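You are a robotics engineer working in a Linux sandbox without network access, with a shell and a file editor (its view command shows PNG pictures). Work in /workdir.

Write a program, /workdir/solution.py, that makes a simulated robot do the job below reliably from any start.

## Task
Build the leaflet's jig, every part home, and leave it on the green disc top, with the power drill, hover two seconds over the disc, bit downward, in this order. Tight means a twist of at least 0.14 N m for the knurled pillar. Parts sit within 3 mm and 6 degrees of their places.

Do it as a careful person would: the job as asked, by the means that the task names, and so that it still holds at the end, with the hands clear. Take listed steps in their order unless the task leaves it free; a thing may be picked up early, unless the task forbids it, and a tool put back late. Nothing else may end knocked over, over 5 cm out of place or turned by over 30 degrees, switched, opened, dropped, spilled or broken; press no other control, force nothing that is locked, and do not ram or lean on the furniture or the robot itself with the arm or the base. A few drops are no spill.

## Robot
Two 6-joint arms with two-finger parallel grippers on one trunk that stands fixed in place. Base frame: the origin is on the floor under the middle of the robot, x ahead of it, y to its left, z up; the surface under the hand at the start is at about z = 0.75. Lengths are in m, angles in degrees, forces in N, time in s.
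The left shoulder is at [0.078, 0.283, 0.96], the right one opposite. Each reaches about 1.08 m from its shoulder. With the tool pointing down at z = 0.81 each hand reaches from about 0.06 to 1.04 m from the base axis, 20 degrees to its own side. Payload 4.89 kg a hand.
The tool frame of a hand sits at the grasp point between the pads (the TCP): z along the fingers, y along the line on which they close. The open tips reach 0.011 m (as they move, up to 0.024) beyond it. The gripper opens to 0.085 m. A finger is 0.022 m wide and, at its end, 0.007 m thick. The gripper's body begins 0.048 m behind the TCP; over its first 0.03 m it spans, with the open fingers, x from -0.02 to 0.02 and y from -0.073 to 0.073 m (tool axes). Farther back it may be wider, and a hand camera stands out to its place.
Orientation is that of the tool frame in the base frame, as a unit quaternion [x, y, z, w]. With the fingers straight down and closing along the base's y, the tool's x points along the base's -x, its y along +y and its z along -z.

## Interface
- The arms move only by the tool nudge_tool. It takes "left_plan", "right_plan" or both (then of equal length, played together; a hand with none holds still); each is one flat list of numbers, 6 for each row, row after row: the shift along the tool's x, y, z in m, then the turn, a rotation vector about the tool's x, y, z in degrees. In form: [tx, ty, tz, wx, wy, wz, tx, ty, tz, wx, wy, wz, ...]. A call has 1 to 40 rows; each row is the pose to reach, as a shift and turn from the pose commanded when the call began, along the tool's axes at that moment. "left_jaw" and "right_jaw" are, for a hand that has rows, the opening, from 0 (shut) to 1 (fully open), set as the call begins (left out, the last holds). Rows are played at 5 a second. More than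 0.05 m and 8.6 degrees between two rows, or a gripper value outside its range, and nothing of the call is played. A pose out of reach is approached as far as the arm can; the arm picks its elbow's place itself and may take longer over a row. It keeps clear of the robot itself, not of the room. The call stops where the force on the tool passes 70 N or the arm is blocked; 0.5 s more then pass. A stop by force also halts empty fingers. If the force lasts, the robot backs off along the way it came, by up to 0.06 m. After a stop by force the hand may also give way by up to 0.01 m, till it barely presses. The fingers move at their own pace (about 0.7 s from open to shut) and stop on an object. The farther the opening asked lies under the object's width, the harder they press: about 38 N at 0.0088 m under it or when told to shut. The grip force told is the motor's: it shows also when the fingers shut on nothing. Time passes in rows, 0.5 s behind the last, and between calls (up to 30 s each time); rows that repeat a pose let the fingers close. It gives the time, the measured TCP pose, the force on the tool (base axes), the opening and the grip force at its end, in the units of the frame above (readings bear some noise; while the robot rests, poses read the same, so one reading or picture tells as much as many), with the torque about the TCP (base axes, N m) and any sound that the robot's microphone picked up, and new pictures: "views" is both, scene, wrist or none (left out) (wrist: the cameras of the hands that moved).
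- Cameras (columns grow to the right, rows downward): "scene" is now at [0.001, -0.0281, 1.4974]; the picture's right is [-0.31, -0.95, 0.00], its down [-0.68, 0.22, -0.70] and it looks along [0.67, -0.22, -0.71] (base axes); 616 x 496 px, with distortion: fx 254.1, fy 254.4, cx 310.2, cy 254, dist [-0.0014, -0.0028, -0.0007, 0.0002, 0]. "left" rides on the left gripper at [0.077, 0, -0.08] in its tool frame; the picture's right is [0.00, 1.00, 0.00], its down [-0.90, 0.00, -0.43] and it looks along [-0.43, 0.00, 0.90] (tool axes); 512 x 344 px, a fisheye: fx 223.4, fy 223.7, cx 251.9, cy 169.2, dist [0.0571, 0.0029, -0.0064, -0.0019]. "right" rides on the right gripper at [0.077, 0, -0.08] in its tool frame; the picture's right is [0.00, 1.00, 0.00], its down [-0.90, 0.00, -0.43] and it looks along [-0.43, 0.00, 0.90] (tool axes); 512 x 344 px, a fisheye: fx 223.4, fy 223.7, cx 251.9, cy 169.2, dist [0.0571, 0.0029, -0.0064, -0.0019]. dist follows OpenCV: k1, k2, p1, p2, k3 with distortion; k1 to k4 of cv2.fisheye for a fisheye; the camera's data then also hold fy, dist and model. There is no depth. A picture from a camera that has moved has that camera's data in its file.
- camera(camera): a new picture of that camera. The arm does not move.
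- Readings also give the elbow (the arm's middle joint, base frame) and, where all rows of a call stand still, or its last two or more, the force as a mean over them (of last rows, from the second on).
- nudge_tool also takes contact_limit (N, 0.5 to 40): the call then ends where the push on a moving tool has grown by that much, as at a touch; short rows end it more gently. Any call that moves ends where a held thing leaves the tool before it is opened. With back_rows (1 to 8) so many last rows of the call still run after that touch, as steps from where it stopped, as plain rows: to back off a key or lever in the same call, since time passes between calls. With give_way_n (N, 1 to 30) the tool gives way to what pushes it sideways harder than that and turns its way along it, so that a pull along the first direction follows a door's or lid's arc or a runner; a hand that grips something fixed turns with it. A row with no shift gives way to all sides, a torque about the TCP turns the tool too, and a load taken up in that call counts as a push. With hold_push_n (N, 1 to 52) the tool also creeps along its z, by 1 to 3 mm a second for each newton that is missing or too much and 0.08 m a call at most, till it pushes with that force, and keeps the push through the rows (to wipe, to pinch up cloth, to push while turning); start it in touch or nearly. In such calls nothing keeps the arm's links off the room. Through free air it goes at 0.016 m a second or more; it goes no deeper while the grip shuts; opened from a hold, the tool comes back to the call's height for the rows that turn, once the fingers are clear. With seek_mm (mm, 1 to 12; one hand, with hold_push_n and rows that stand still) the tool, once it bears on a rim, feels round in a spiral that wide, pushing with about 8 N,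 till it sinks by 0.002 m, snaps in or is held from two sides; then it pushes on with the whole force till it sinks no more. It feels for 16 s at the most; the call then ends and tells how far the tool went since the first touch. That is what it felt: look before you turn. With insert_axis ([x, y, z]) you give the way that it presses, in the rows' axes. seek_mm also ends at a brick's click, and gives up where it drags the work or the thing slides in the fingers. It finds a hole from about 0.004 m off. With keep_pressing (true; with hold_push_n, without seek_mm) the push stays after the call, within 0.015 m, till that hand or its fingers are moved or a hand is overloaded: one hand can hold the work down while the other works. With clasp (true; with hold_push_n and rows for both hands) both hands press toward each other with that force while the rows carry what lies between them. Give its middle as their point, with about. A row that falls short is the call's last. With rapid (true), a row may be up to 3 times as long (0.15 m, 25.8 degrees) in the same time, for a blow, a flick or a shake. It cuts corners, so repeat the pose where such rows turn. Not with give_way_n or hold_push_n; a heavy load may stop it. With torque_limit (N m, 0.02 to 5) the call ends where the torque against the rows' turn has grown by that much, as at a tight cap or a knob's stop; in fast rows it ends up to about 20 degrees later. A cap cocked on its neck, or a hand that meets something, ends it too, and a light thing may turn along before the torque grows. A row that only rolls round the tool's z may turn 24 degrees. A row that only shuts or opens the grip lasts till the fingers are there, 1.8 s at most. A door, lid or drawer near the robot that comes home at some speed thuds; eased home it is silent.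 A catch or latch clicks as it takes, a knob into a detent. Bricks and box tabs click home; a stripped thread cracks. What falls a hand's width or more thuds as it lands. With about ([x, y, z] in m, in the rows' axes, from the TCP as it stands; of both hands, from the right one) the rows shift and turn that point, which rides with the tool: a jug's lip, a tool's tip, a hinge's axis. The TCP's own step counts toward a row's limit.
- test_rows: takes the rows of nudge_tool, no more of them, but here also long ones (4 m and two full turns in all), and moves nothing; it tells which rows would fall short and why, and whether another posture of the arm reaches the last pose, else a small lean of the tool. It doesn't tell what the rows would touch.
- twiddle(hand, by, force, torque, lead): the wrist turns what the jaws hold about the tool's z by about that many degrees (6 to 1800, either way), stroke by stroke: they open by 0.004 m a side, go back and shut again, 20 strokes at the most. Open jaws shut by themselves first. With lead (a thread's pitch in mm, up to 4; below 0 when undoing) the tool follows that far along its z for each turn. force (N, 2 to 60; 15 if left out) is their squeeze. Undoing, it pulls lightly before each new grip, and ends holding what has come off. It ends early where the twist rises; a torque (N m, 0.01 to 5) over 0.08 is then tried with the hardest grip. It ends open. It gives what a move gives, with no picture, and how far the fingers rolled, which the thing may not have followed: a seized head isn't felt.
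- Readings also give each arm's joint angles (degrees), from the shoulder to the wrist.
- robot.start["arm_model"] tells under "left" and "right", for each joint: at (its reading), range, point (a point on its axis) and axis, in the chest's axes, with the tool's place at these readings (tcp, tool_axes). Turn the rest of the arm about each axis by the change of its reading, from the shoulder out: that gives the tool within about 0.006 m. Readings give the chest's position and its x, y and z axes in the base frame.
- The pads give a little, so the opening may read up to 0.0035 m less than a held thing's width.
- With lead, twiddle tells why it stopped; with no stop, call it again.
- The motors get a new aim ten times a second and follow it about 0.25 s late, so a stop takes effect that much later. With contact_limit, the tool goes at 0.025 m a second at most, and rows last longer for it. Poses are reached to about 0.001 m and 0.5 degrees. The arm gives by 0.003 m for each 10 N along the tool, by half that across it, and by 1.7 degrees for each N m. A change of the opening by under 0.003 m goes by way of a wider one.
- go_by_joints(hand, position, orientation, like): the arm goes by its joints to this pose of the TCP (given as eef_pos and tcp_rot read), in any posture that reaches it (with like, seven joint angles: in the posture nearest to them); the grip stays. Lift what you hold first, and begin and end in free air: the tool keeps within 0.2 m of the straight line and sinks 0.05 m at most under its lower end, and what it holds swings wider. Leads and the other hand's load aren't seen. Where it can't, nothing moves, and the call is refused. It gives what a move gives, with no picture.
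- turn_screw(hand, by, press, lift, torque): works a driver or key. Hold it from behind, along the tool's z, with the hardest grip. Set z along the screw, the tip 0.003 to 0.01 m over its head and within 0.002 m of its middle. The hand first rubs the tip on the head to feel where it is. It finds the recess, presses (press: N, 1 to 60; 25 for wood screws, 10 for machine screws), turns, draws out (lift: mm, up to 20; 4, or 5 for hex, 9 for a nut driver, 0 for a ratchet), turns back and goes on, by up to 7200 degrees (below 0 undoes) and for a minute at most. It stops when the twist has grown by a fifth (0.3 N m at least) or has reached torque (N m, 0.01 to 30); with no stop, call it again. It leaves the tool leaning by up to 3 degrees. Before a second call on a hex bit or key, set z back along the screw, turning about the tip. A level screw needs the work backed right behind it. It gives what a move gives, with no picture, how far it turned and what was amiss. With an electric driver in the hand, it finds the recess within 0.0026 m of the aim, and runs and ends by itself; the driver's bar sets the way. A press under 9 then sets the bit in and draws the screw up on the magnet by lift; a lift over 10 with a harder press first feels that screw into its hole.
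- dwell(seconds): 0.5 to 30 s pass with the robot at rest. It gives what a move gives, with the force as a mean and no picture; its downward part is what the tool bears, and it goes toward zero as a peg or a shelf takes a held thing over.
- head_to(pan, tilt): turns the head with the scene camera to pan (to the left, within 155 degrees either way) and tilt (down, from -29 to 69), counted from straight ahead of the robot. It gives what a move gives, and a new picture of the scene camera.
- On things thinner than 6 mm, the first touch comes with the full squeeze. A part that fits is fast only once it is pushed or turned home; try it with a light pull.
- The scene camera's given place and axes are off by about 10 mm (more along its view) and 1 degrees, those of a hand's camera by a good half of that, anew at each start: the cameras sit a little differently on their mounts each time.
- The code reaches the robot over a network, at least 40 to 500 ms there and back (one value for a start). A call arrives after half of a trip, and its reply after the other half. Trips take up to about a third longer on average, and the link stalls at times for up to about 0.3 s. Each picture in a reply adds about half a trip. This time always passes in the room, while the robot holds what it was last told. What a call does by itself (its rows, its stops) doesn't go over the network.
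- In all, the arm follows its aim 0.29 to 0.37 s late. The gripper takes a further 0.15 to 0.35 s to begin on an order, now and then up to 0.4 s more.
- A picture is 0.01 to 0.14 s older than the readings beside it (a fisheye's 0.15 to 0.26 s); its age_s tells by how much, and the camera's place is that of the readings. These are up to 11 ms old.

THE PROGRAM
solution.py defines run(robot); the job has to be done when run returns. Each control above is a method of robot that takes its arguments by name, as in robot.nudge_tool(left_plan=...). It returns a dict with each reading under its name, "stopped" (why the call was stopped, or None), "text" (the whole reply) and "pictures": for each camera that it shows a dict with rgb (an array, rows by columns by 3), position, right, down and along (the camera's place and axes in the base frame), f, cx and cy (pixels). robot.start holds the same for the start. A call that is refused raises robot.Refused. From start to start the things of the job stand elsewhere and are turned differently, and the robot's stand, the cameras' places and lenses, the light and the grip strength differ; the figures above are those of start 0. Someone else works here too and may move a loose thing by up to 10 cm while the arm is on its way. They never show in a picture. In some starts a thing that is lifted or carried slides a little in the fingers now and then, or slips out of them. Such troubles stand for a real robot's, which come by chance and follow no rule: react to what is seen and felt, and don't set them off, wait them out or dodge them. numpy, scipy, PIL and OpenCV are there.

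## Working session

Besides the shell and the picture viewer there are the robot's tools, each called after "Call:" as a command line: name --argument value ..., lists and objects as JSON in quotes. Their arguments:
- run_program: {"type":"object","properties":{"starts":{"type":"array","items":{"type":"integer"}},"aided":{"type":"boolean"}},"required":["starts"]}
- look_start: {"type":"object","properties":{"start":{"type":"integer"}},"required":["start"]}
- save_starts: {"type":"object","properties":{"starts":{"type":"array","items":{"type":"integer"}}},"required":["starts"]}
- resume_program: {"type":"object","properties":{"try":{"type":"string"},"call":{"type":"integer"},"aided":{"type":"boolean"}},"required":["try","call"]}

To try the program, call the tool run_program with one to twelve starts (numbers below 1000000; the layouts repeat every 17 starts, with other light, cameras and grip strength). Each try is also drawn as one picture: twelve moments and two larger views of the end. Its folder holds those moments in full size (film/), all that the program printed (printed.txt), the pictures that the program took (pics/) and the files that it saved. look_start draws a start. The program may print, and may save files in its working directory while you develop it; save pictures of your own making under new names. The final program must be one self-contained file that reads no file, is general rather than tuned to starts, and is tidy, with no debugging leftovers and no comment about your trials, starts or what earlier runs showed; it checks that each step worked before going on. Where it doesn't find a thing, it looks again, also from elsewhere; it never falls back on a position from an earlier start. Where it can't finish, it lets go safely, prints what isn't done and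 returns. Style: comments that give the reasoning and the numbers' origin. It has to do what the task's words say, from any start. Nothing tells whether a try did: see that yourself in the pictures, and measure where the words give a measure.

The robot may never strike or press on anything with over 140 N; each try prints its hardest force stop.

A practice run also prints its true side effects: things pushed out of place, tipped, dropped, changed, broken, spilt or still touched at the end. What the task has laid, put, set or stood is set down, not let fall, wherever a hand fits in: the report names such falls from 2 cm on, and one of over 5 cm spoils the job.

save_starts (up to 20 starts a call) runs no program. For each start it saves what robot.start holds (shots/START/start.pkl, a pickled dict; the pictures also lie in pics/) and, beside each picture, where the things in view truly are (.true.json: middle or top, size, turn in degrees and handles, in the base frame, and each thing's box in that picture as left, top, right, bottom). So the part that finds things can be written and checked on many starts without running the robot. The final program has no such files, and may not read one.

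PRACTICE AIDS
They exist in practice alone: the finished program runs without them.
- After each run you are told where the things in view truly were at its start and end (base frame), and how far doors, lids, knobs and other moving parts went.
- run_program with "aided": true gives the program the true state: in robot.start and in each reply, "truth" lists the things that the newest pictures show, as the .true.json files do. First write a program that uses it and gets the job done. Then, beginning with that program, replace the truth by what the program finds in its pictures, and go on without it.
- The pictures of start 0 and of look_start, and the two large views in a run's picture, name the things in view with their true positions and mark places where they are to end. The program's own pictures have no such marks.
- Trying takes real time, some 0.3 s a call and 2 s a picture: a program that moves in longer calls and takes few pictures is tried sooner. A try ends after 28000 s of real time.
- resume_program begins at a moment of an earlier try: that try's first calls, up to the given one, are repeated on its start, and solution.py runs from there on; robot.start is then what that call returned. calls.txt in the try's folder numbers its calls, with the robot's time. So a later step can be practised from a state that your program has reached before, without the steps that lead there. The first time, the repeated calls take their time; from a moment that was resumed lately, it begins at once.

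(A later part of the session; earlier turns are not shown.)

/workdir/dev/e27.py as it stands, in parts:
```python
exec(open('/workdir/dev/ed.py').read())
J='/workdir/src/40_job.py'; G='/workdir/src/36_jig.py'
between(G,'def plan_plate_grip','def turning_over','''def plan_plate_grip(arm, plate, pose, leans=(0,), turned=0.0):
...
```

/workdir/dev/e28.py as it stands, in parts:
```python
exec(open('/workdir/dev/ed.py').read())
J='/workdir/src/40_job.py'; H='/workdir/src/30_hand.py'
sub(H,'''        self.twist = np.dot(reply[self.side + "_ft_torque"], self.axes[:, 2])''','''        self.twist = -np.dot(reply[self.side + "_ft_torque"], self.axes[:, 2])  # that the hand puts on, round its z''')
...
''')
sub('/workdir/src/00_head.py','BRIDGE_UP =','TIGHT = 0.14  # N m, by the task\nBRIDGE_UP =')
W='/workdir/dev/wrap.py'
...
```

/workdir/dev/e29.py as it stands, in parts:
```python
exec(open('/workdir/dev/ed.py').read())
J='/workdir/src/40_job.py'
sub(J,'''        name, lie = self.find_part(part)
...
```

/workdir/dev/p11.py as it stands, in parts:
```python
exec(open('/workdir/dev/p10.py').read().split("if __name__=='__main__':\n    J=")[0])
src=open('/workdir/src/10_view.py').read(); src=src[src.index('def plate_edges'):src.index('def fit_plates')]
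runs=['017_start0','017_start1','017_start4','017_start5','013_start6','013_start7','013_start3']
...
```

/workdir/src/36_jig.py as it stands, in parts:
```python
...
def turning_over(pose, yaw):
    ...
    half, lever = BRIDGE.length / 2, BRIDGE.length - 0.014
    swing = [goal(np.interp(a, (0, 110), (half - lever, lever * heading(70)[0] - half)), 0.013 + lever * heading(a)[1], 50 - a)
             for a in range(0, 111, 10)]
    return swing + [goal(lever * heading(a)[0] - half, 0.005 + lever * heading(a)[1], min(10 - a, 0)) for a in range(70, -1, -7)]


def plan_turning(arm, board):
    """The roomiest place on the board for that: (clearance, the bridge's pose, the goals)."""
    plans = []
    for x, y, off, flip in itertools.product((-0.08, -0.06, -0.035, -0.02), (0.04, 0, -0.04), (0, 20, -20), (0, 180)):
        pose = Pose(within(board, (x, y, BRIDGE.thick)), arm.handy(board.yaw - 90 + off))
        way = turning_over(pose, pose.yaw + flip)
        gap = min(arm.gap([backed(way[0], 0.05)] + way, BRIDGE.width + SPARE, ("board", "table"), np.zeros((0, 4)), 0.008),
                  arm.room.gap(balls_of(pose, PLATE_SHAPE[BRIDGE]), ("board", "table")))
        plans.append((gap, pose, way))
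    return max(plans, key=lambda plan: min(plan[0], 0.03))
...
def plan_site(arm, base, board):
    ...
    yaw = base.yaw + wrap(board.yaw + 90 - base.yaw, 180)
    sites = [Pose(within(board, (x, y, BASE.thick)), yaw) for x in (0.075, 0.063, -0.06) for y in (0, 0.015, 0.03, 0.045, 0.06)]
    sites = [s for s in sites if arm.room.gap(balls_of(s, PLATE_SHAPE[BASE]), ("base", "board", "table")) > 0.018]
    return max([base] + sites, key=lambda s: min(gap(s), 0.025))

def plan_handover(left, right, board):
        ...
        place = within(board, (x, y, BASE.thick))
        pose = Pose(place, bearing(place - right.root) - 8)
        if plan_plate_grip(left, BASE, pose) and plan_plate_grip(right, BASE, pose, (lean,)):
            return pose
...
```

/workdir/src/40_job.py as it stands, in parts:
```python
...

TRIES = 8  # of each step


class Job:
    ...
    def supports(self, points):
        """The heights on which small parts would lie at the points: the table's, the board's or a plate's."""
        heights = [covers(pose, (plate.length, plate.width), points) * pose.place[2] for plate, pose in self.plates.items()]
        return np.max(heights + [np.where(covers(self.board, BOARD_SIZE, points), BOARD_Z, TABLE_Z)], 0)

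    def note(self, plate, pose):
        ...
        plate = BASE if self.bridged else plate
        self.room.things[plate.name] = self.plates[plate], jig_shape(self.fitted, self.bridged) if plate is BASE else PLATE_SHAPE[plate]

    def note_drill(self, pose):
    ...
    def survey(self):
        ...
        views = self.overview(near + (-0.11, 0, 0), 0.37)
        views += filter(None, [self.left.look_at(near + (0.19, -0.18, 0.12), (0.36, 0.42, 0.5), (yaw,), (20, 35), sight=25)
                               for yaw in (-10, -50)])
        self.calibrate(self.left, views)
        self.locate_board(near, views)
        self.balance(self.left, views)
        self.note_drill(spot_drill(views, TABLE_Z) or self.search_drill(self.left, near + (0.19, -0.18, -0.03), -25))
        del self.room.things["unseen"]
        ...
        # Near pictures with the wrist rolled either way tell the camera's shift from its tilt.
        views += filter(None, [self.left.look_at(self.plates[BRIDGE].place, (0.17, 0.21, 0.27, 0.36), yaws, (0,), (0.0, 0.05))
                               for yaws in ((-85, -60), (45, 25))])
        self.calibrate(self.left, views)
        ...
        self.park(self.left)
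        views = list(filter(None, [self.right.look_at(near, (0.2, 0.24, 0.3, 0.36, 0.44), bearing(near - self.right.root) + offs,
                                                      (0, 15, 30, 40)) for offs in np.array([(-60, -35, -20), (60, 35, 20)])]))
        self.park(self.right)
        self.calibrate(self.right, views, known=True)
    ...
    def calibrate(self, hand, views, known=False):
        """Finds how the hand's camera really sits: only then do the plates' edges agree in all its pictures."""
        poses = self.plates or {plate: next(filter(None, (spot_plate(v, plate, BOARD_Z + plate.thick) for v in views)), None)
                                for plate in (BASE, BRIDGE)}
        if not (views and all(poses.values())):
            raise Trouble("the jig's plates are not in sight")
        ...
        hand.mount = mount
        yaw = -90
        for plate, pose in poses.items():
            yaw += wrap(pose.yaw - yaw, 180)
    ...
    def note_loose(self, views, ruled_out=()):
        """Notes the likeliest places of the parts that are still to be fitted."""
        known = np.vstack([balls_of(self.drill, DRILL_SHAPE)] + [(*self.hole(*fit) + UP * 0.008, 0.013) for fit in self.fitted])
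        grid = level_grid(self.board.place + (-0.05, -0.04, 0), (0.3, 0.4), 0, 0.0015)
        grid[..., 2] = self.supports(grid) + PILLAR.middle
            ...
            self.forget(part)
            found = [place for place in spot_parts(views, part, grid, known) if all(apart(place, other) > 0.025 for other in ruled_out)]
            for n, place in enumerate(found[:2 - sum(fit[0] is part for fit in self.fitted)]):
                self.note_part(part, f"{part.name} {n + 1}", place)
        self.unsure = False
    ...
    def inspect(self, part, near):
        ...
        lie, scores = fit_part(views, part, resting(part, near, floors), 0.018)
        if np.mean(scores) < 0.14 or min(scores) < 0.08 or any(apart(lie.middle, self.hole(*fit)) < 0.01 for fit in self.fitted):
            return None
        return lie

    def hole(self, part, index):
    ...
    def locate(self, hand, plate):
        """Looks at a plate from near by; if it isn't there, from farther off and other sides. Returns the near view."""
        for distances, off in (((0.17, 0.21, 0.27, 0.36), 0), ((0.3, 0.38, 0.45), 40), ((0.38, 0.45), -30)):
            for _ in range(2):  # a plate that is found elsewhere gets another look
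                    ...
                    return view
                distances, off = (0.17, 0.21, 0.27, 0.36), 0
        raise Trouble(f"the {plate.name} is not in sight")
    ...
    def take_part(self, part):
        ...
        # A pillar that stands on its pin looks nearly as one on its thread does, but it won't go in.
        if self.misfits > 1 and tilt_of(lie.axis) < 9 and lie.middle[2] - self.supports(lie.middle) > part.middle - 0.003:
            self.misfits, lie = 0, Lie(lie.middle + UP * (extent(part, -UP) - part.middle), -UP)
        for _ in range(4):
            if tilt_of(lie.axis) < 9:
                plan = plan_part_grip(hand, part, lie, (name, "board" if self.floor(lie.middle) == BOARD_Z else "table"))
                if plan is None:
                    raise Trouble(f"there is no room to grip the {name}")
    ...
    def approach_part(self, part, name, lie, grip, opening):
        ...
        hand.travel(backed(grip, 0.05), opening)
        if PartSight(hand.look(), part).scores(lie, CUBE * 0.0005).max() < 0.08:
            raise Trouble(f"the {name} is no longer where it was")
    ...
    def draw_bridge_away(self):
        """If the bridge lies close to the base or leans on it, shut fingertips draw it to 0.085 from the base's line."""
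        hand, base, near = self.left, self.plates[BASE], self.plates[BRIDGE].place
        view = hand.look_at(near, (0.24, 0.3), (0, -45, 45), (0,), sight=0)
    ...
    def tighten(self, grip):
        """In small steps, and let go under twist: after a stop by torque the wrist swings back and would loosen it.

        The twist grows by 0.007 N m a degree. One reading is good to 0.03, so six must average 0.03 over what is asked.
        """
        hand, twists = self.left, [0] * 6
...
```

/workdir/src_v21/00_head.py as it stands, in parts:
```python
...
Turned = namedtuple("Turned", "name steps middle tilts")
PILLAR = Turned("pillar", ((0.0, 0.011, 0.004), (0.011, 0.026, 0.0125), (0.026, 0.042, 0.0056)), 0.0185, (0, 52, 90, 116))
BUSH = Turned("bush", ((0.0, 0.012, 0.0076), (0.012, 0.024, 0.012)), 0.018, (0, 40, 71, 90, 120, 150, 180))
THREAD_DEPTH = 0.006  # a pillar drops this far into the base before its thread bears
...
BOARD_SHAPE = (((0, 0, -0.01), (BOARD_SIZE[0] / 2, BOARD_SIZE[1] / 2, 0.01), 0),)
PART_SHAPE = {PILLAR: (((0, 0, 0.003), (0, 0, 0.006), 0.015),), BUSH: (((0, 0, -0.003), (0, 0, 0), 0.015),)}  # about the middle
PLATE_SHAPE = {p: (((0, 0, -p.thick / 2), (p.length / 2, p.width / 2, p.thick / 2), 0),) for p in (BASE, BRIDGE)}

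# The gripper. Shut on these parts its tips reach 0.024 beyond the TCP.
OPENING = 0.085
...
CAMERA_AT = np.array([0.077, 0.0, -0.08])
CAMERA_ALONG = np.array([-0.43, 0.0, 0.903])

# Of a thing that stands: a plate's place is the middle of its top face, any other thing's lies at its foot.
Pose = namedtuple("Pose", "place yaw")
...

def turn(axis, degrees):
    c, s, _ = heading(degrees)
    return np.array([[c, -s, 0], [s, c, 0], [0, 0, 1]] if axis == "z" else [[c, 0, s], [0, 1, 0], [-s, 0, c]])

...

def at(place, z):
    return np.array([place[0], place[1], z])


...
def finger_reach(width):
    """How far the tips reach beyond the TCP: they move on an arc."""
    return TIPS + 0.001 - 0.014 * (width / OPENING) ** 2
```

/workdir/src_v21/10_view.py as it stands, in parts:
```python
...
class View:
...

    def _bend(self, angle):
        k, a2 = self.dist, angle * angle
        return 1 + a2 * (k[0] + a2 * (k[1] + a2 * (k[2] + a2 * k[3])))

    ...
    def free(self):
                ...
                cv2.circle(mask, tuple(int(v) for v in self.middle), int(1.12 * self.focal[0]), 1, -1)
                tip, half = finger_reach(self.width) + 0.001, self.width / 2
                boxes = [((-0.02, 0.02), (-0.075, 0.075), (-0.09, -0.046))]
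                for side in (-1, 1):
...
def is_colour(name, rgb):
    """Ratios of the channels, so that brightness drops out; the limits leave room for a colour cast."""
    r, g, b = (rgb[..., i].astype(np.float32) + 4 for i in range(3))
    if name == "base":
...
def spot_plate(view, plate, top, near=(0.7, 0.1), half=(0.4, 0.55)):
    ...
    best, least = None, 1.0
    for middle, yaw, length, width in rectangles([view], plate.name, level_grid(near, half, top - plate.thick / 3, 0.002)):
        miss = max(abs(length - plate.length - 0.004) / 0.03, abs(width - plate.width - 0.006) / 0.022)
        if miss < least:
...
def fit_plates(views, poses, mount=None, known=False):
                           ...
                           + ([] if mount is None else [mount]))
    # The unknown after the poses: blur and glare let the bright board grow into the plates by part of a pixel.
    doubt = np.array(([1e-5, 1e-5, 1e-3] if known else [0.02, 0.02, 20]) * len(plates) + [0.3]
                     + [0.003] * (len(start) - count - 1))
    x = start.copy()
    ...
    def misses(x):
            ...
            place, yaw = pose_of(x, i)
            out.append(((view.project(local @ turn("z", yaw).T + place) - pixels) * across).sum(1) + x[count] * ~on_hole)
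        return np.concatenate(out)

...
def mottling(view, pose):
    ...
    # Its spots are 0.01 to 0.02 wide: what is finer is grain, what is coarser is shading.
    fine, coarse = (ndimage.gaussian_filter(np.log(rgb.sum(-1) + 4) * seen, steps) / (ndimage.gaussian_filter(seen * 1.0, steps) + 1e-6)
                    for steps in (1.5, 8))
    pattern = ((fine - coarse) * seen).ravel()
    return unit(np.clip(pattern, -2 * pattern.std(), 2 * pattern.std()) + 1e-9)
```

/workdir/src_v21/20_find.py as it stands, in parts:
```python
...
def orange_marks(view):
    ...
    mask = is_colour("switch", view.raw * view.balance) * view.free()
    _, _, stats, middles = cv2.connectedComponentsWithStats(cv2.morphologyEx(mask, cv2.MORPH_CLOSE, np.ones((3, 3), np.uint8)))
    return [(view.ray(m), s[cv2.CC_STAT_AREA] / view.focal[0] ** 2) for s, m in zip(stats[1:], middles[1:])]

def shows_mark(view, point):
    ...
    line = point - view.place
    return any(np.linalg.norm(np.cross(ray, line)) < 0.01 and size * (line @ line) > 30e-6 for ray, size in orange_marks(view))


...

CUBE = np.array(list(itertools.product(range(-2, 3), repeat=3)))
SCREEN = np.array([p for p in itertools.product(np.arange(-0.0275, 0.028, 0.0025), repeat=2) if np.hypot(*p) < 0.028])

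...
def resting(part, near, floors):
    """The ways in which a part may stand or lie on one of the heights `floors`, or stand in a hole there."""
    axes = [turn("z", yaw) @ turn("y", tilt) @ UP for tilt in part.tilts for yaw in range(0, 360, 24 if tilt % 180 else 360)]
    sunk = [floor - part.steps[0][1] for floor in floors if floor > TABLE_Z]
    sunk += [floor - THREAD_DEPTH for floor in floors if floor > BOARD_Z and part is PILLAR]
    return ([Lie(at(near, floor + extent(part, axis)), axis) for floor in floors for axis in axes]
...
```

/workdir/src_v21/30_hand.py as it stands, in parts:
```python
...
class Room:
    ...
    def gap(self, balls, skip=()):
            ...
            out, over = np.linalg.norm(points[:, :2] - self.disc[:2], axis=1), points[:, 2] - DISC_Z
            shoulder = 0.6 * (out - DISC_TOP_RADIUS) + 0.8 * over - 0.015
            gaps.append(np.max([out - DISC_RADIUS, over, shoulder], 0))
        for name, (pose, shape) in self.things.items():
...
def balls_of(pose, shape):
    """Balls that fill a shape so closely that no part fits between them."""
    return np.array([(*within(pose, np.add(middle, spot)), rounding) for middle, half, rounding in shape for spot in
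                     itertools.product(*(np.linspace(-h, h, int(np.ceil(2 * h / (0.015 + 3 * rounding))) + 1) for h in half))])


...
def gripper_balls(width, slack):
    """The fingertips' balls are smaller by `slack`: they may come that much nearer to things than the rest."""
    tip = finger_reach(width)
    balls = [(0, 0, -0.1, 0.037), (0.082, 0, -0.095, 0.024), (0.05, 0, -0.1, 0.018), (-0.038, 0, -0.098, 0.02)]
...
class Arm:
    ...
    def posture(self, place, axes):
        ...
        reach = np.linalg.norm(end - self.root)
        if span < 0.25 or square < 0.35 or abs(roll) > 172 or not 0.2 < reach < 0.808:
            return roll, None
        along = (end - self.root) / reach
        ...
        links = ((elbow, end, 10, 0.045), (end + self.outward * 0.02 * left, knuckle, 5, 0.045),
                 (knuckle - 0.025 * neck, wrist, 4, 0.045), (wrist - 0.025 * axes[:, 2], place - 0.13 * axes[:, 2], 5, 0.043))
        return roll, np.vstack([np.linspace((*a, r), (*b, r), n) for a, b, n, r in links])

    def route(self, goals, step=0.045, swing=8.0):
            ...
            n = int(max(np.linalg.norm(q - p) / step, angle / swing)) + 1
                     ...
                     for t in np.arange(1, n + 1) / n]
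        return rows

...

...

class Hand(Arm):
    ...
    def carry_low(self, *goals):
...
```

```bash
cd /workdir; rm -rf src_v22; cp -r src src_v22; awk 'length>120 {print FILENAME":"FNR": "$0}' src/40_job.py | tail -5; cat > /tmp/tidy1.py <<'EOF'
import sys; sys.path.insert(0,'/workdir/dev')
from ed import sub
p='/workdir/src/00_head.py'
sub(p,'''PILLAR = Turned("pillar", ((0.0, 0.011, 0.004), (0.011, 0.026, 0.0125), (0.026, 0.042, 0.0056)), 0.0185, (0, 52, 90, 116))''',
'''PILLAR = Turned("pillar", ((0.0, 0.011, 0.004), (0.011, 0.026, 0.0125), (0.026, 0.042, 0.0056)), 0.0185,
                (0, 52, 90, 116))''')
sub(p,'''PART_SHAPE = {PILLAR: (((0, 0, 0.003), (0, 0, 0.006), 0.015),), BUSH: (((0, 0, -0.003), (0, 0, 0), 0.015),)}  # about the middle
''','''PART_SHAPE = {PILLAR: (((0, 0, 0.003), (0, 0, 0.006), 0.015),),  # about the middle, and wide enough for any tilt
              BUSH: (((0, 0, -0.003), (0, 0, 0), 0.015),)}
''')
sub(p,'''# The gripper. Shut on these parts its tips reach 0.024 beyond the TCP.''','''# The gripper, by the robot's description. Shut on these parts its tips reach 0.024 beyond the TCP.''')
sub(p,'''CAMERA_ALONG = np.array([-0.43, 0.0, 0.903])
''','''CAMERA_ALONG = np.array([-0.43, 0.0, 0.903])
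GIVE = 0.0003  # of the arm along the tool, for each newton
''')
sub(p,'''def turn(axis, degrees):
''','''def turn(axis, degrees):
    """The rotation about "z" or "y"."""
''')
sub(p,'''def at(place, z):
''','''def at(place, z):
    """The same place at another height."""
''')
sub(p,'''    """How far the tips reach beyond the TCP: they move on an arc."""''','''    """How far the tips reach beyond the TCP: they move on an arc, from 0.011 when open."""''')
open(p,'a').write('\n\n')

p='/workdir/src/10_view.py'
sub(p,'''    for middle, yaw, length, width in rectangles([view], plate.name, level_grid(near, half, top - plate.thick / 3, 0.002)):
''','''    grid = level_grid(near, half, top - plate.thick / 3, 0.002)
    for middle, yaw, length, width in rectangles([view], plate.name, grid):
''')
sub(p,'''            out.append(((view.project(local @ turn("z", yaw).T + place) - pixels) * across).sum(1) + x[count] * ~on_hole)
''','''            off = view.project(local @ turn("z", yaw).T + place) - pixels
            out.append((off * across).sum(1) + x[count] * ~on_hole)
''')
sub(p,'''    fine, coarse = (ndimage.gaussian_filter(np.log(rgb.sum(-1) + 4) * seen, steps) / (ndimage.gaussian_filter(seen * 1.0, steps) + 1e-6)
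                    for steps in (1.5, 8))
''','''    light = np.log(rgb.sum(-1) + 4) * seen
    fine, coarse = (ndimage.gaussian_filter(light, steps) / (ndimage.gaussian_filter(seen * 1.0, steps) + 1e-6)
                    for steps in (1.5, 8))
''')
sub(p,'''                tip, half = finger_reach(self.width) + 0.001, self.width / 2
''','''                # Boxes in the tool's axes: the gripper's body, and each finger's pad and linkage.
                tip, half = finger_reach(self.width) + 0.001, self.width / 2
''')
sub(p,'''    def _bend(self, angle):
''','''    def _bend(self, angle):
        """OpenCV's fisheye model."""
''')
sub(p,'''    """Ratios of the channels, so that brightness drops out; the limits leave room for a colour cast."""
''','''    """Ratios of the channels, so that brightness drops out.

    The limits lie about halfway between the thing's colour and its surroundings', which leaves room for a cast.
    """
''')
sub(p,'''    # The unknown after the poses: blur and glare let the bright board grow into the plates by part of a pixel.
''','''    # The unknown after the poses: blur and glare let the bright board grow into the plates by part of a pixel.
    # `doubt` is how far each unknown may be off; the mount's 0.003 (m and radians) keeps single edges from moving it.
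''')

p='/workdir/src/20_find.py'
sub(p,'''    _, _, stats, middles = cv2.connectedComponentsWithStats(cv2.morphologyEx(mask, cv2.MORPH_CLOSE, np.ones((3, 3), np.uint8)))
''','''    mask = cv2.morphologyEx(mask, cv2.MORPH_CLOSE, np.ones((3, 3), np.uint8))
    _, _, stats, middles = cv2.connectedComponentsWithStats(mask)
''')
sub(p,'''    return any(np.linalg.norm(np.cross(ray, line)) < 0.01 and size * (line @ line) > 30e-6 for ray, size in orange_marks(view))
''','''    return any(np.linalg.norm(np.cross(ray, line)) < 0.01 and size * (line @ line) > 30e-6  # larger than grain
               for ray, size in orange_marks(view))
''')
sub(p,'''    axes = [turn("z", yaw) @ turn("y", tilt) @ UP for tilt in part.tilts for yaw in range(0, 360, 24 if tilt % 180 else 360)]
''','''    axes = [turn("z", yaw) @ turn("y", tilt) @ UP
            for tilt in part.tilts for yaw in range(0, 360, 24 if tilt % 180 else 360)]
''')
sub(p,'''CUBE = np.array(list(itertools.product(range(-2, 3), repeat=3)))
SCREEN''','''CUBE = np.array(list(itertools.product(range(-2, 3), repeat=3)))  # steps to try round a place
# Points of a round screen across the line of sight, a little larger than any part.
SCREEN''')

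p='/workdir/src/30_hand.py'
sub(p,'''    return np.array([(*within(pose, np.add(middle, spot)), rounding) for middle, half, rounding in shape for spot in
                     itertools.product(*(np.linspace(-h, h, int(np.ceil(2 * h / (0.015 + 3 * rounding))) + 1) for h in half))])
''','''    balls = []
    for middle, half, rounding in shape:
        lines = [np.linspace(-h, h, int(np.ceil(2 * h / (0.015 + 3 * rounding))) + 1) for h in half]
        balls += [(*within(pose, np.add(middle, spot)), rounding) for spot in itertools.product(*lines)]
    return np.array(balls)
''')
sub(p,'''            shoulder = 0.6 * (out - DISC_TOP_RADIUS) + 0.8 * over - 0.015
''','''            shoulder = 0.6 * (out - DISC_TOP_RADIUS) + 0.8 * over - 0.015  # a cone that covers the rounded edge
''')
sub(p,'''    """The fingertips' balls are smaller by `slack`: they may come that much nearer to things than the rest."""
''','''    """Balls that cover the gripper's body, its camera and its fingers, in the tool's axes.

    The fingertips' balls are smaller by `slack`: they may come that much nearer to things than the rest.
    """
''')
sub(p,'''                 (knuckle - 0.025 * neck, wrist, 4, 0.045), (wrist - 0.025 * axes[:, 2], place - 0.13 * axes[:, 2], 5, 0.043))
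''','''                 (knuckle - 0.025 * neck, wrist, 4, 0.045),
                 (wrist - 0.025 * axes[:, 2], place - 0.13 * axes[:, 2], 5, 0.043))  # (from, to, balls, radius)
''')
sub(p,'''        if span < 0.25 or square < 0.35 or abs(roll) > 172 or not 0.2 < reach < 0.808:
''','''        if span < 0.25 or square < 0.35 or abs(roll) > 172 or not 0.2 < reach < 0.808:  # just within the limits
''')
sub(p,'''            rows += [(p + (q - p) * t, a @ Rotation.from_rotvec(rotation * t).as_matrix() @ turn("z", first + (last - first) * t))
                     for t in np.arange(1, n + 1) / n]
''','''            for t in np.arange(1, n + 1) / n:
                axes = a @ Rotation.from_rotvec(rotation * t).as_matrix() @ turn("z", first + (last - first) * t)
                rows.append((p + (q - p) * t, axes))
''')
sub(p,'''# opening: before the grip. entry: the thing's pose and shape. miss: from the planned grip to the TCP, in the tool's axes.
''','''# opening: before the grip. weight: the push that shows that the thing is borne. entry: its pose and shape.
# miss: from the planned grip to the TCP, in the tool's axes.
''')
sub(p,'''        ways = [[goal]] + [[(at(self.place + (goal[0] - self.place) * t, goal[0][2]), goal[1]), goal] for t in (0.5, 0.35, 0.2)]
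''','''        ways = [[goal]]
        ways += [[(at(self.place + (goal[0] - self.place) * t, goal[0][2]), goal[1]), goal] for t in (0.5, 0.35, 0.2)]
''')
sub(p,'''            around = np.vstack([moved(balls, at(place, 0) + CLEARANCE * heading(yaw), axes) for yaw in (0, 90, 180, 270)])
''','''            around = np.vstack([moved(balls, at(place, 0) + CLEARANCE * heading(a), axes) for a in range(0, 360, 90)])
''')
sub(p,'''        """Lowers the thing over the goal till something bears its weight, and lets go if that is at the goal's height."""
''','''        """Lowers the thing till something bears its weight, and lets go if that is within `doubt` of the goal."""
''')
sub(p,'''        if not self.feel(goal[0] - UP * (0.011 + 0.0003 * weight) - self.aim[0], weight):  # the arm gives 0.3 mm a newton
''','''        if not self.feel(goal[0] - UP * (0.011 + GIVE * weight) - self.aim[0], weight):
''')
sub(p,'''        self.go(raised(self.aim, 2 * higher), *(raised(goal, higher) for goal in trail[::-1] if apart(goal[0], grip[0]) > 0.003),
                step=0.05, swing=8.5)
''','''        way = [raised(goal, higher) for goal in trail[::-1] if apart(goal[0], grip[0]) > 0.003]
        self.go(raised(self.aim, 2 * higher), *way, step=0.05, swing=8.5)
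''')
sub(p,'''    def check(self):
''','''    def check(self):
        """After each move: is the thing still between the fingers?"""
''')

p='/workdir/src/35_drill.py'
sub(p,'''    point = DRILL_HEAD + (np.interp(lean, (0, 30, 40), (0.012, 0.015, 0.018)), 0, np.interp(lean, (35, 45), (0.003, 0.009)))
    return within(drill, point), tool(''','''    ahead, over = np.interp(lean, (0, 30, 40), (0.012, 0.015, 0.018)), np.interp(lean, (35, 45), (0.003, 0.009))
    return within(drill, DRILL_HEAD + (ahead, 0, over)), tool(''')
sub(p,'''            way += [(clear + (over - clear) * t, handle_grip(Pose(clear, drill.yaw + wrap(yaw - drill.yaw) * t), side, 90 * t)[1])
                    for t in np.linspace(0, 1, 4)]
''','''            for t in np.linspace(0, 1, 4):
                _, axes = handle_grip(Pose(clear, drill.yaw + wrap(yaw - drill.yaw) * t), side, 90 * t)
                way.append((clear + (over - clear) * t, axes))
''')
sub(p,'''            yaw = bearing(arm.room.disc - arm.root) + off + side * 112
''','''            yaw = bearing(arm.room.disc - arm.root) + off + side * 112  # a quarter turn and the fingers' 22 degrees
''')
sub(p,'''    stands = []
''','''    stands, skip = [], ("drill", "board", "table")
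''')
sub(p,'''            gap = min(right.gap([grip], OPENING, ("drill", "board", "table")), right.room.gap(balls_of(stand, DRILL_SHAPE), ("drill", "board", "table")))
''','''            gap = min(right.gap([grip], OPENING, skip), right.room.gap(balls_of(stand, DRILL_SHAPE), skip))
''')
sub(p,'''    for _, gap, stand in sorted(stands, key=lambda s: -s[0]):
''','''    for _, gap, stand in sorted(stands, key=lambda s: -s[0]):  # the roomiest first, then the least turned
''')

p='/workdir/src/36_jig.py'
sub(p,'''    swing = [goal(np.interp(a, (0, 110), (half - lever, lever * heading(70)[0] - half)), 0.013 + lever * heading(a)[1], 50 - a)
             for a in range(0, 111, 10)]
    return swing + [goal(lever * heading(a)[0] - half, 0.005 + lever * heading(a)[1], min(10 - a, 0)) for a in range(70, -1, -7)]
''','''    ends = half - lever, lever * heading(70)[0] - half
    up = [goal(np.interp(a, (0, 110), ends), 0.013 + lever * heading(a)[1], 50 - a) for a in range(0, 111, 10)]
    down = [goal(lever * heading(a)[0] - half, 0.005 + lever * heading(a)[1], min(10 - a, 0)) for a in range(70, -1, -7)]
    return up + down
''')
sub(p,'''    plans = []
''','''    plans, skip = [], ("board", "table")
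''')
sub(p,'''        gap = min(arm.gap([backed(way[0], 0.05)] + way, BRIDGE.width + SPARE, ("board", "table"), np.zeros((0, 4)), 0.008),
                  arm.room.gap(balls_of(pose, PLATE_SHAPE[BRIDGE]), ("board", "table")))
''','''        gap = min(arm.gap([backed(way[0], 0.05)] + way, BRIDGE.width + SPARE, skip, np.zeros((0, 4)), 0.008),
                  arm.room.gap(balls_of(pose, PLATE_SHAPE[BRIDGE]), skip))
''')
sub(p,'''    sites = [Pose(within(board, (x, y, BASE.thick)), yaw) for x in (0.075, 0.063, -0.06) for y in (0, 0.015, 0.03, 0.045, 0.06)]
''','''    sites = [Pose(within(board, (x, y, BASE.thick)), yaw)
             for x in (0.075, 0.063, -0.06) for y in (0, 0.015, 0.03, 0.045, 0.06)]
''')
sub(p,'''        pose = Pose(place, bearing(place - right.root) - 8)
''','''        pose = Pose(place, bearing(place - right.root) - 8)  # along the right arm, whose wrist steps aside
''')

p='/workdir/src/40_job.py'
sub(p,'''        heights = [covers(pose, (plate.length, plate.width), points) * pose.place[2] for plate, pose in self.plates.items()]
''','''        heights = [covers(pose, (p.length, p.width), points) * pose.place[2] for p, pose in self.plates.items()]
''')
sub(p,'''        self.room.things[plate.name] = self.plates[plate], jig_shape(self.fitted, self.bridged) if plate is BASE else PLATE_SHAPE[plate]
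''','''        shape = jig_shape(self.fitted, self.bridged) if plate is BASE else PLATE_SHAPE[plate]
        self.room.things[plate.name] = self.plates[plate], shape
''')
sub(p,'''        views += filter(None, [self.left.look_at(near + (0.19, -0.18, 0.12), (0.36, 0.42, 0.5), (yaw,), (20, 35), sight=25)
                               for yaw in (-10, -50)])
''','''        behind = near + (0.19, -0.18, 0.12)
        views += filter(None, [self.left.look_at(behind, (0.36, 0.42, 0.5), (yaw,), (20, 35), sight=25)
                               for yaw in (-10, -50)])
''')
sub(p,'''self.search_drill(self.left, near + (0.19, -0.18, -0.03), -25))''','''self.search_drill(self.left, behind - UP * 0.15, -25))''')
sub(p,'''        views += filter(None, [self.left.look_at(self.plates[BRIDGE].place, (0.17, 0.21, 0.27, 0.36), yaws, (0,), (0.0, 0.05))
''','''        views += filter(None, [self.left.look_at(self.plates[BRIDGE].place, NEAR, yaws, (0,), (0.0, 0.05))
''')
sub(p,'''        views = list(filter(None, [self.right.look_at(near, (0.2, 0.24, 0.3, 0.36, 0.44), bearing(near - self.right.root) + offs,
                                                      (0, 15, 30, 40)) for offs in np.array([(-60, -35, -20), (60, 35, 20)])]))
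''','''        sides = bearing(near - self.right.root) + np.array([(-60, -35, -20), (60, 35, 20)])
        views = list(filter(None, [self.right.look_at(near, (0.2, 0.24, 0.3, 0.36, 0.44), yaws, (0, 15, 30, 40))
                                   for yaws in sides]))
''')
sub(p,'''TRIES = 8  # of each step
''','''TRIES = 8  # of each step
NEAR = (0.17, 0.21, 0.27, 0.36)  # distances for a near look, as room allows; at the first a pixel spans 0.0008
''')
sub(p,'''        for distances, off in (((0.17, 0.21, 0.27, 0.36), 0), ((0.3''','''        for distances, off in ((NEAR, 0), ((0.3''')
sub(p,'''                distances, off = (0.17, 0.21, 0.27, 0.36), 0''','''                distances, off = NEAR, 0''')
sub(p,'''        poses = self.plates or {plate: next(filter(None, (spot_plate(v, plate, BOARD_Z + plate.thick) for v in views)), None)
                                for plate in (BASE, BRIDGE)}
''','''        def spotted(plate):
            return next(filter(None, (spot_plate(view, plate, BOARD_Z + plate.thick) for view in views)), None)

        poses = self.plates or {plate: spotted(plate) for plate in (BASE, BRIDGE)}
''')
sub(p,'''        yaw = -90
        for plate''','''        yaw = -90  # a plate's ends are alike, so the two yaws are counted the same way round
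        for plate''')
sub(p,'''        known = np.vstack([balls_of(self.drill, DRILL_SHAPE)] + [(*self.hole(*fit) + UP * 0.008, 0.013) for fit in self.fitted])
''','''        fitted = [(*self.hole(*fit) + UP * 0.008, 0.013) for fit in self.fitted]
        known = np.vstack([balls_of(self.drill, DRILL_SHAPE)] + fitted)
''')
sub(p,'''            found = [place for place in spot_parts(views, part, grid, known) if all(apart(place, other) > 0.025 for other in ruled_out)]
''','''            found = [place for place in spot_parts(views, part, grid, known)
                     if all(apart(place, other) > 0.025 for other in ruled_out)]
''')
sub(p,'''        if np.mean(scores) < 0.14 or min(scores) < 0.08 or any(apart(lie.middle, self.hole(*fit)) < 0.01 for fit in self.fitted):
            return None
        return lie
''','''        if np.mean(scores) < 0.14 or min(scores) < PART_SHOWS:
            return None
        return None if any(apart(lie.middle, self.hole(*fit)) < 0.01 for fit in self.fitted) else lie
''')
sub(p,'''.scores(lie, CUBE * 0.0005).max() < 0.08:''','''.scores(lie, CUBE * 0.0005).max() < PART_SHOWS:''')
sub(p,'''        if self.misfits > 1 and tilt_of(lie.axis) < 9 and lie.middle[2] - self.supports(lie.middle) > part.middle - 0.003:
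''','''        on_top = lie.middle[2] - self.supports(lie.middle) > part.middle - 0.003  # not sunk in a hole
        if self.misfits > 1 and tilt_of(lie.axis) < 9 and on_top:
''')
sub(p,'''                plan = plan_part_grip(hand, part, lie, (name, "board" if self.floor(lie.middle) == BOARD_Z else "table"))
''','''                under = "board" if self.floor(lie.middle) == BOARD_Z else "table"
                plan = plan_part_grip(hand, part, lie, (name, under))
''')
sub(p,'''        """If the bridge lies close to the base or leans on it, shut fingertips draw it to 0.085 from the base's line."""
''','''        """If the bridge lies close to the base or leans on it, shut fingertips draw it away.

        0.085 from the base's line, there is room for the open fingers between the two.
        """
''')
sub(p,'''        """In small steps, and let go under twist: after a stop by torque the wrist swings back and would loosen it.

        The twist grows by 0.007 N m a degree. One reading is good to 0.03, so six must average 0.03 over what is asked.
''','''        """In small steps, and let go under twist: after a stop by torque the wrist swings back and would loosen it.

        The twist grows by 0.007 N m a degree. A reading is good to 0.03, so six must average 0.03 over what is asked.
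''')
sub('/workdir/src/20_find.py','''CUBE = np.array''','''PART_SHOWS = 0.08  # a part scores about 0.25 in a near picture; where there is none, the score stays near zero
CUBE = np.array''')
EOF
python3 /tmp/tidy1.py; ./build.sh; awk 'length>120 {print FILENAME":"FNR": "length": "$0}' src/*.py; grep -h "fit_part" runs/02[1-7]*/log.txt | awk '{print $(NF-1), $NF}' | tr -d '[],' | tr ' ' '\n' | sort -n | awk '{a[NR]=$1} END{print NR, a[1], a[int(NR*.02)], a[int(NR*.1)], a[int(NR/2)], a[int(NR*.9)], a[NR]}'; grep -h "score approach" runs/02[1-7]*/log.txt | awk '{print $NF}' | sort -n | awk '{a[NR]=$1} END{print NR, a[1], a[2],a[3],a[4],a[5],a[8],a[12],a[15],a[int(NR*.1)], a[int(NR/2)], a[int(NR*.9)], a[NR]}'
```

```text
src/40_job.py:198:             found = [place for place in spot_parts(views, part, grid, known) if all(apart(place, other) > 0.025 for other in ruled_out)]
src/40_job.py:231:         if np.mean(scores) < 0.14 or min(scores) < 0.08 or any(apart(lie.middle, self.hole(*fit)) < 0.01 for fit in self.fitted):
src/40_job.py:280:         if self.misfits > 1 and tilt_of(lie.axis) < 9 and lie.middle[2] - self.supports(lie.middle) > part.middle - 0.003:
src/40_job.py:284:                 plan = plan_part_grip(hand, part, lie, (name, "board" if self.floor(lie.middle) == BOARD_Z else "table"))
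src/40_job.py:374:         """If the bridge lies close to the base or leans on it, shut fingertips draw it to 0.085 from the base's line."""
1897 solution.py
src/36_jig.py:99: 121:     down = [goal(lever * heading(a)[0] - half, 0.005 + lever * heading(a)[1], min(10 - a, 0)) for a in range(70, -1, -7)]
468 0.0 0.0 0.04 0.33 0.61 0.74
158 0.15 0.22 0.23 0.23 0.23 0.24 0.24 0.25 0.25 0.35 0.60 0.65
```

```bash
cd /workdir; cat > /tmp/tidy2.py <<'EOF'
import sys; sys.path.insert(0,'/workdir/dev')
from ed import sub
sub('/workdir/src/20_find.py','a part scores about 0.25 in a near picture','a part scores 0.2 to 0.7 in a near picture')
p='/workdir/src/10_view.py'
sub(p,'''    """Ratios of the channels, so that brightness drops out.

    The limits lie about halfway between the thing's colour and its surroundings', which leaves room for a cast.
    """
''','''    """Ratios of the channels, so that brightness drops out; the limits leave room for a colour cast."""
''')
sub(p,'''the mount's 0.003 (m and radians) keeps single edges from moving it.''','''it steadies the fit where the pictures say little.''')
sub('/workdir/src/36_jig.py','''    down = [goal(lever * heading(a)[0] - half, 0.005 + lever * heading(a)[1], min(10 - a, 0)) for a in range(70, -1, -7)]
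''','''    down = [goal(lever * heading(a)[0] - half, 0.005 + lever * heading(a)[1], min(10 - a, 0))
            for a in range(70, -1, -7)]
''')
EOF
python3 /tmp/tidy2.py; ./build.sh; awk 'length>120' solution.py; grep -n -B3 -A2 "^# ------" solution.py | head -70; python3 - <<'EOF'
import ast,re
s=open('/workdir/solution.py').read()
t=ast.parse(s)
names=[n.name for n in ast.walk(t) if isinstance(n,(ast.FunctionDef,ast.ClassDef))]+[x.id for n in t.body if isinstance(n,ast.Assign) for tt in n.targets for x in ast.walk(tt) if isinstance(x,ast.Name)]
for n in names:
    c=len(re.findall(r'\b'+n+r'\b',s))
    if c<2: print('unused',n)
EOF
grep -n -i -E "start[s ]|trial|run[s ]|tried|earlier" solution.py | grep -E '#|"""'
```

```text
1895 solution.py
140-    return TIPS + 0.001 - 0.014 * (width / OPENING) ** 2
141-
142-
143:# ---------------------------------------------------------------- pictures
144-
145-class View:
--
257-    return found
258-
259-
260:# ---------------------------------------------------------------- the two plates
261-
262-def spot_plate(view, plate, top, near=(0.7, 0.1), half=(0.4, 0.55)):
--
385-    return unit(np.clip(pattern, -2 * pattern.std(), 2 * pattern.std()) + 1e-9)
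386-
387-
388:# ---------------------------------------------------------------- board, disc and drill
389-
390-def spot_board(views, near):
--
465-    return Pose(at(switch - heading(yaw) * DRILL_MARKS[0][0], floor), yaw)
466-
467-
468:# ---------------------------------------------------------------- pillars and bushes
469-
470-PART_SHOWS = 0.08  # a part scores 0.2 to 0.7 in a near picture; where there is none, the score stays near zero
--
606-    return lie, scores
607-
608-
609:# ---------------------------------------------------------------- the room and the arms
610-
611-CLEARANCE = 0.008  # of a thing that is carried low: the arm cuts a corner by half of that
--
954-        return None
955-
956-
957:# ---------------------------------------------------------------- ways to hold the drill
958-
959-CARRY_Z = BOARD_Z + 0.018  # of the drill's foot on its way over table and board: too low for a fall to harm
--
1043-    return None
1044-
1045-
1046:# ---------------------------------------------------------------- ways to hold the jig's parts
1047-
1048-STROKE = 165  # degrees a stroke: within the last joint's range, and the camera stays off the drill's side
--
1203-    return None
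1204-
1205-
1206:# ---------------------------------------------------------------- the job
1207-
1208-TRIES = 8  # of each step
507:    """Whether a line from each point (counted from the part's middle) runs through the part."""
1649:        """Whether a part that was let go in its hole earlier is still in it."""
1671:        # The tips then stay 0.0035 over the base, and the pads cover the knurl from the thread's start to its seat.
1705:        """Runs the pillar down its four turns, then tightens it.
```

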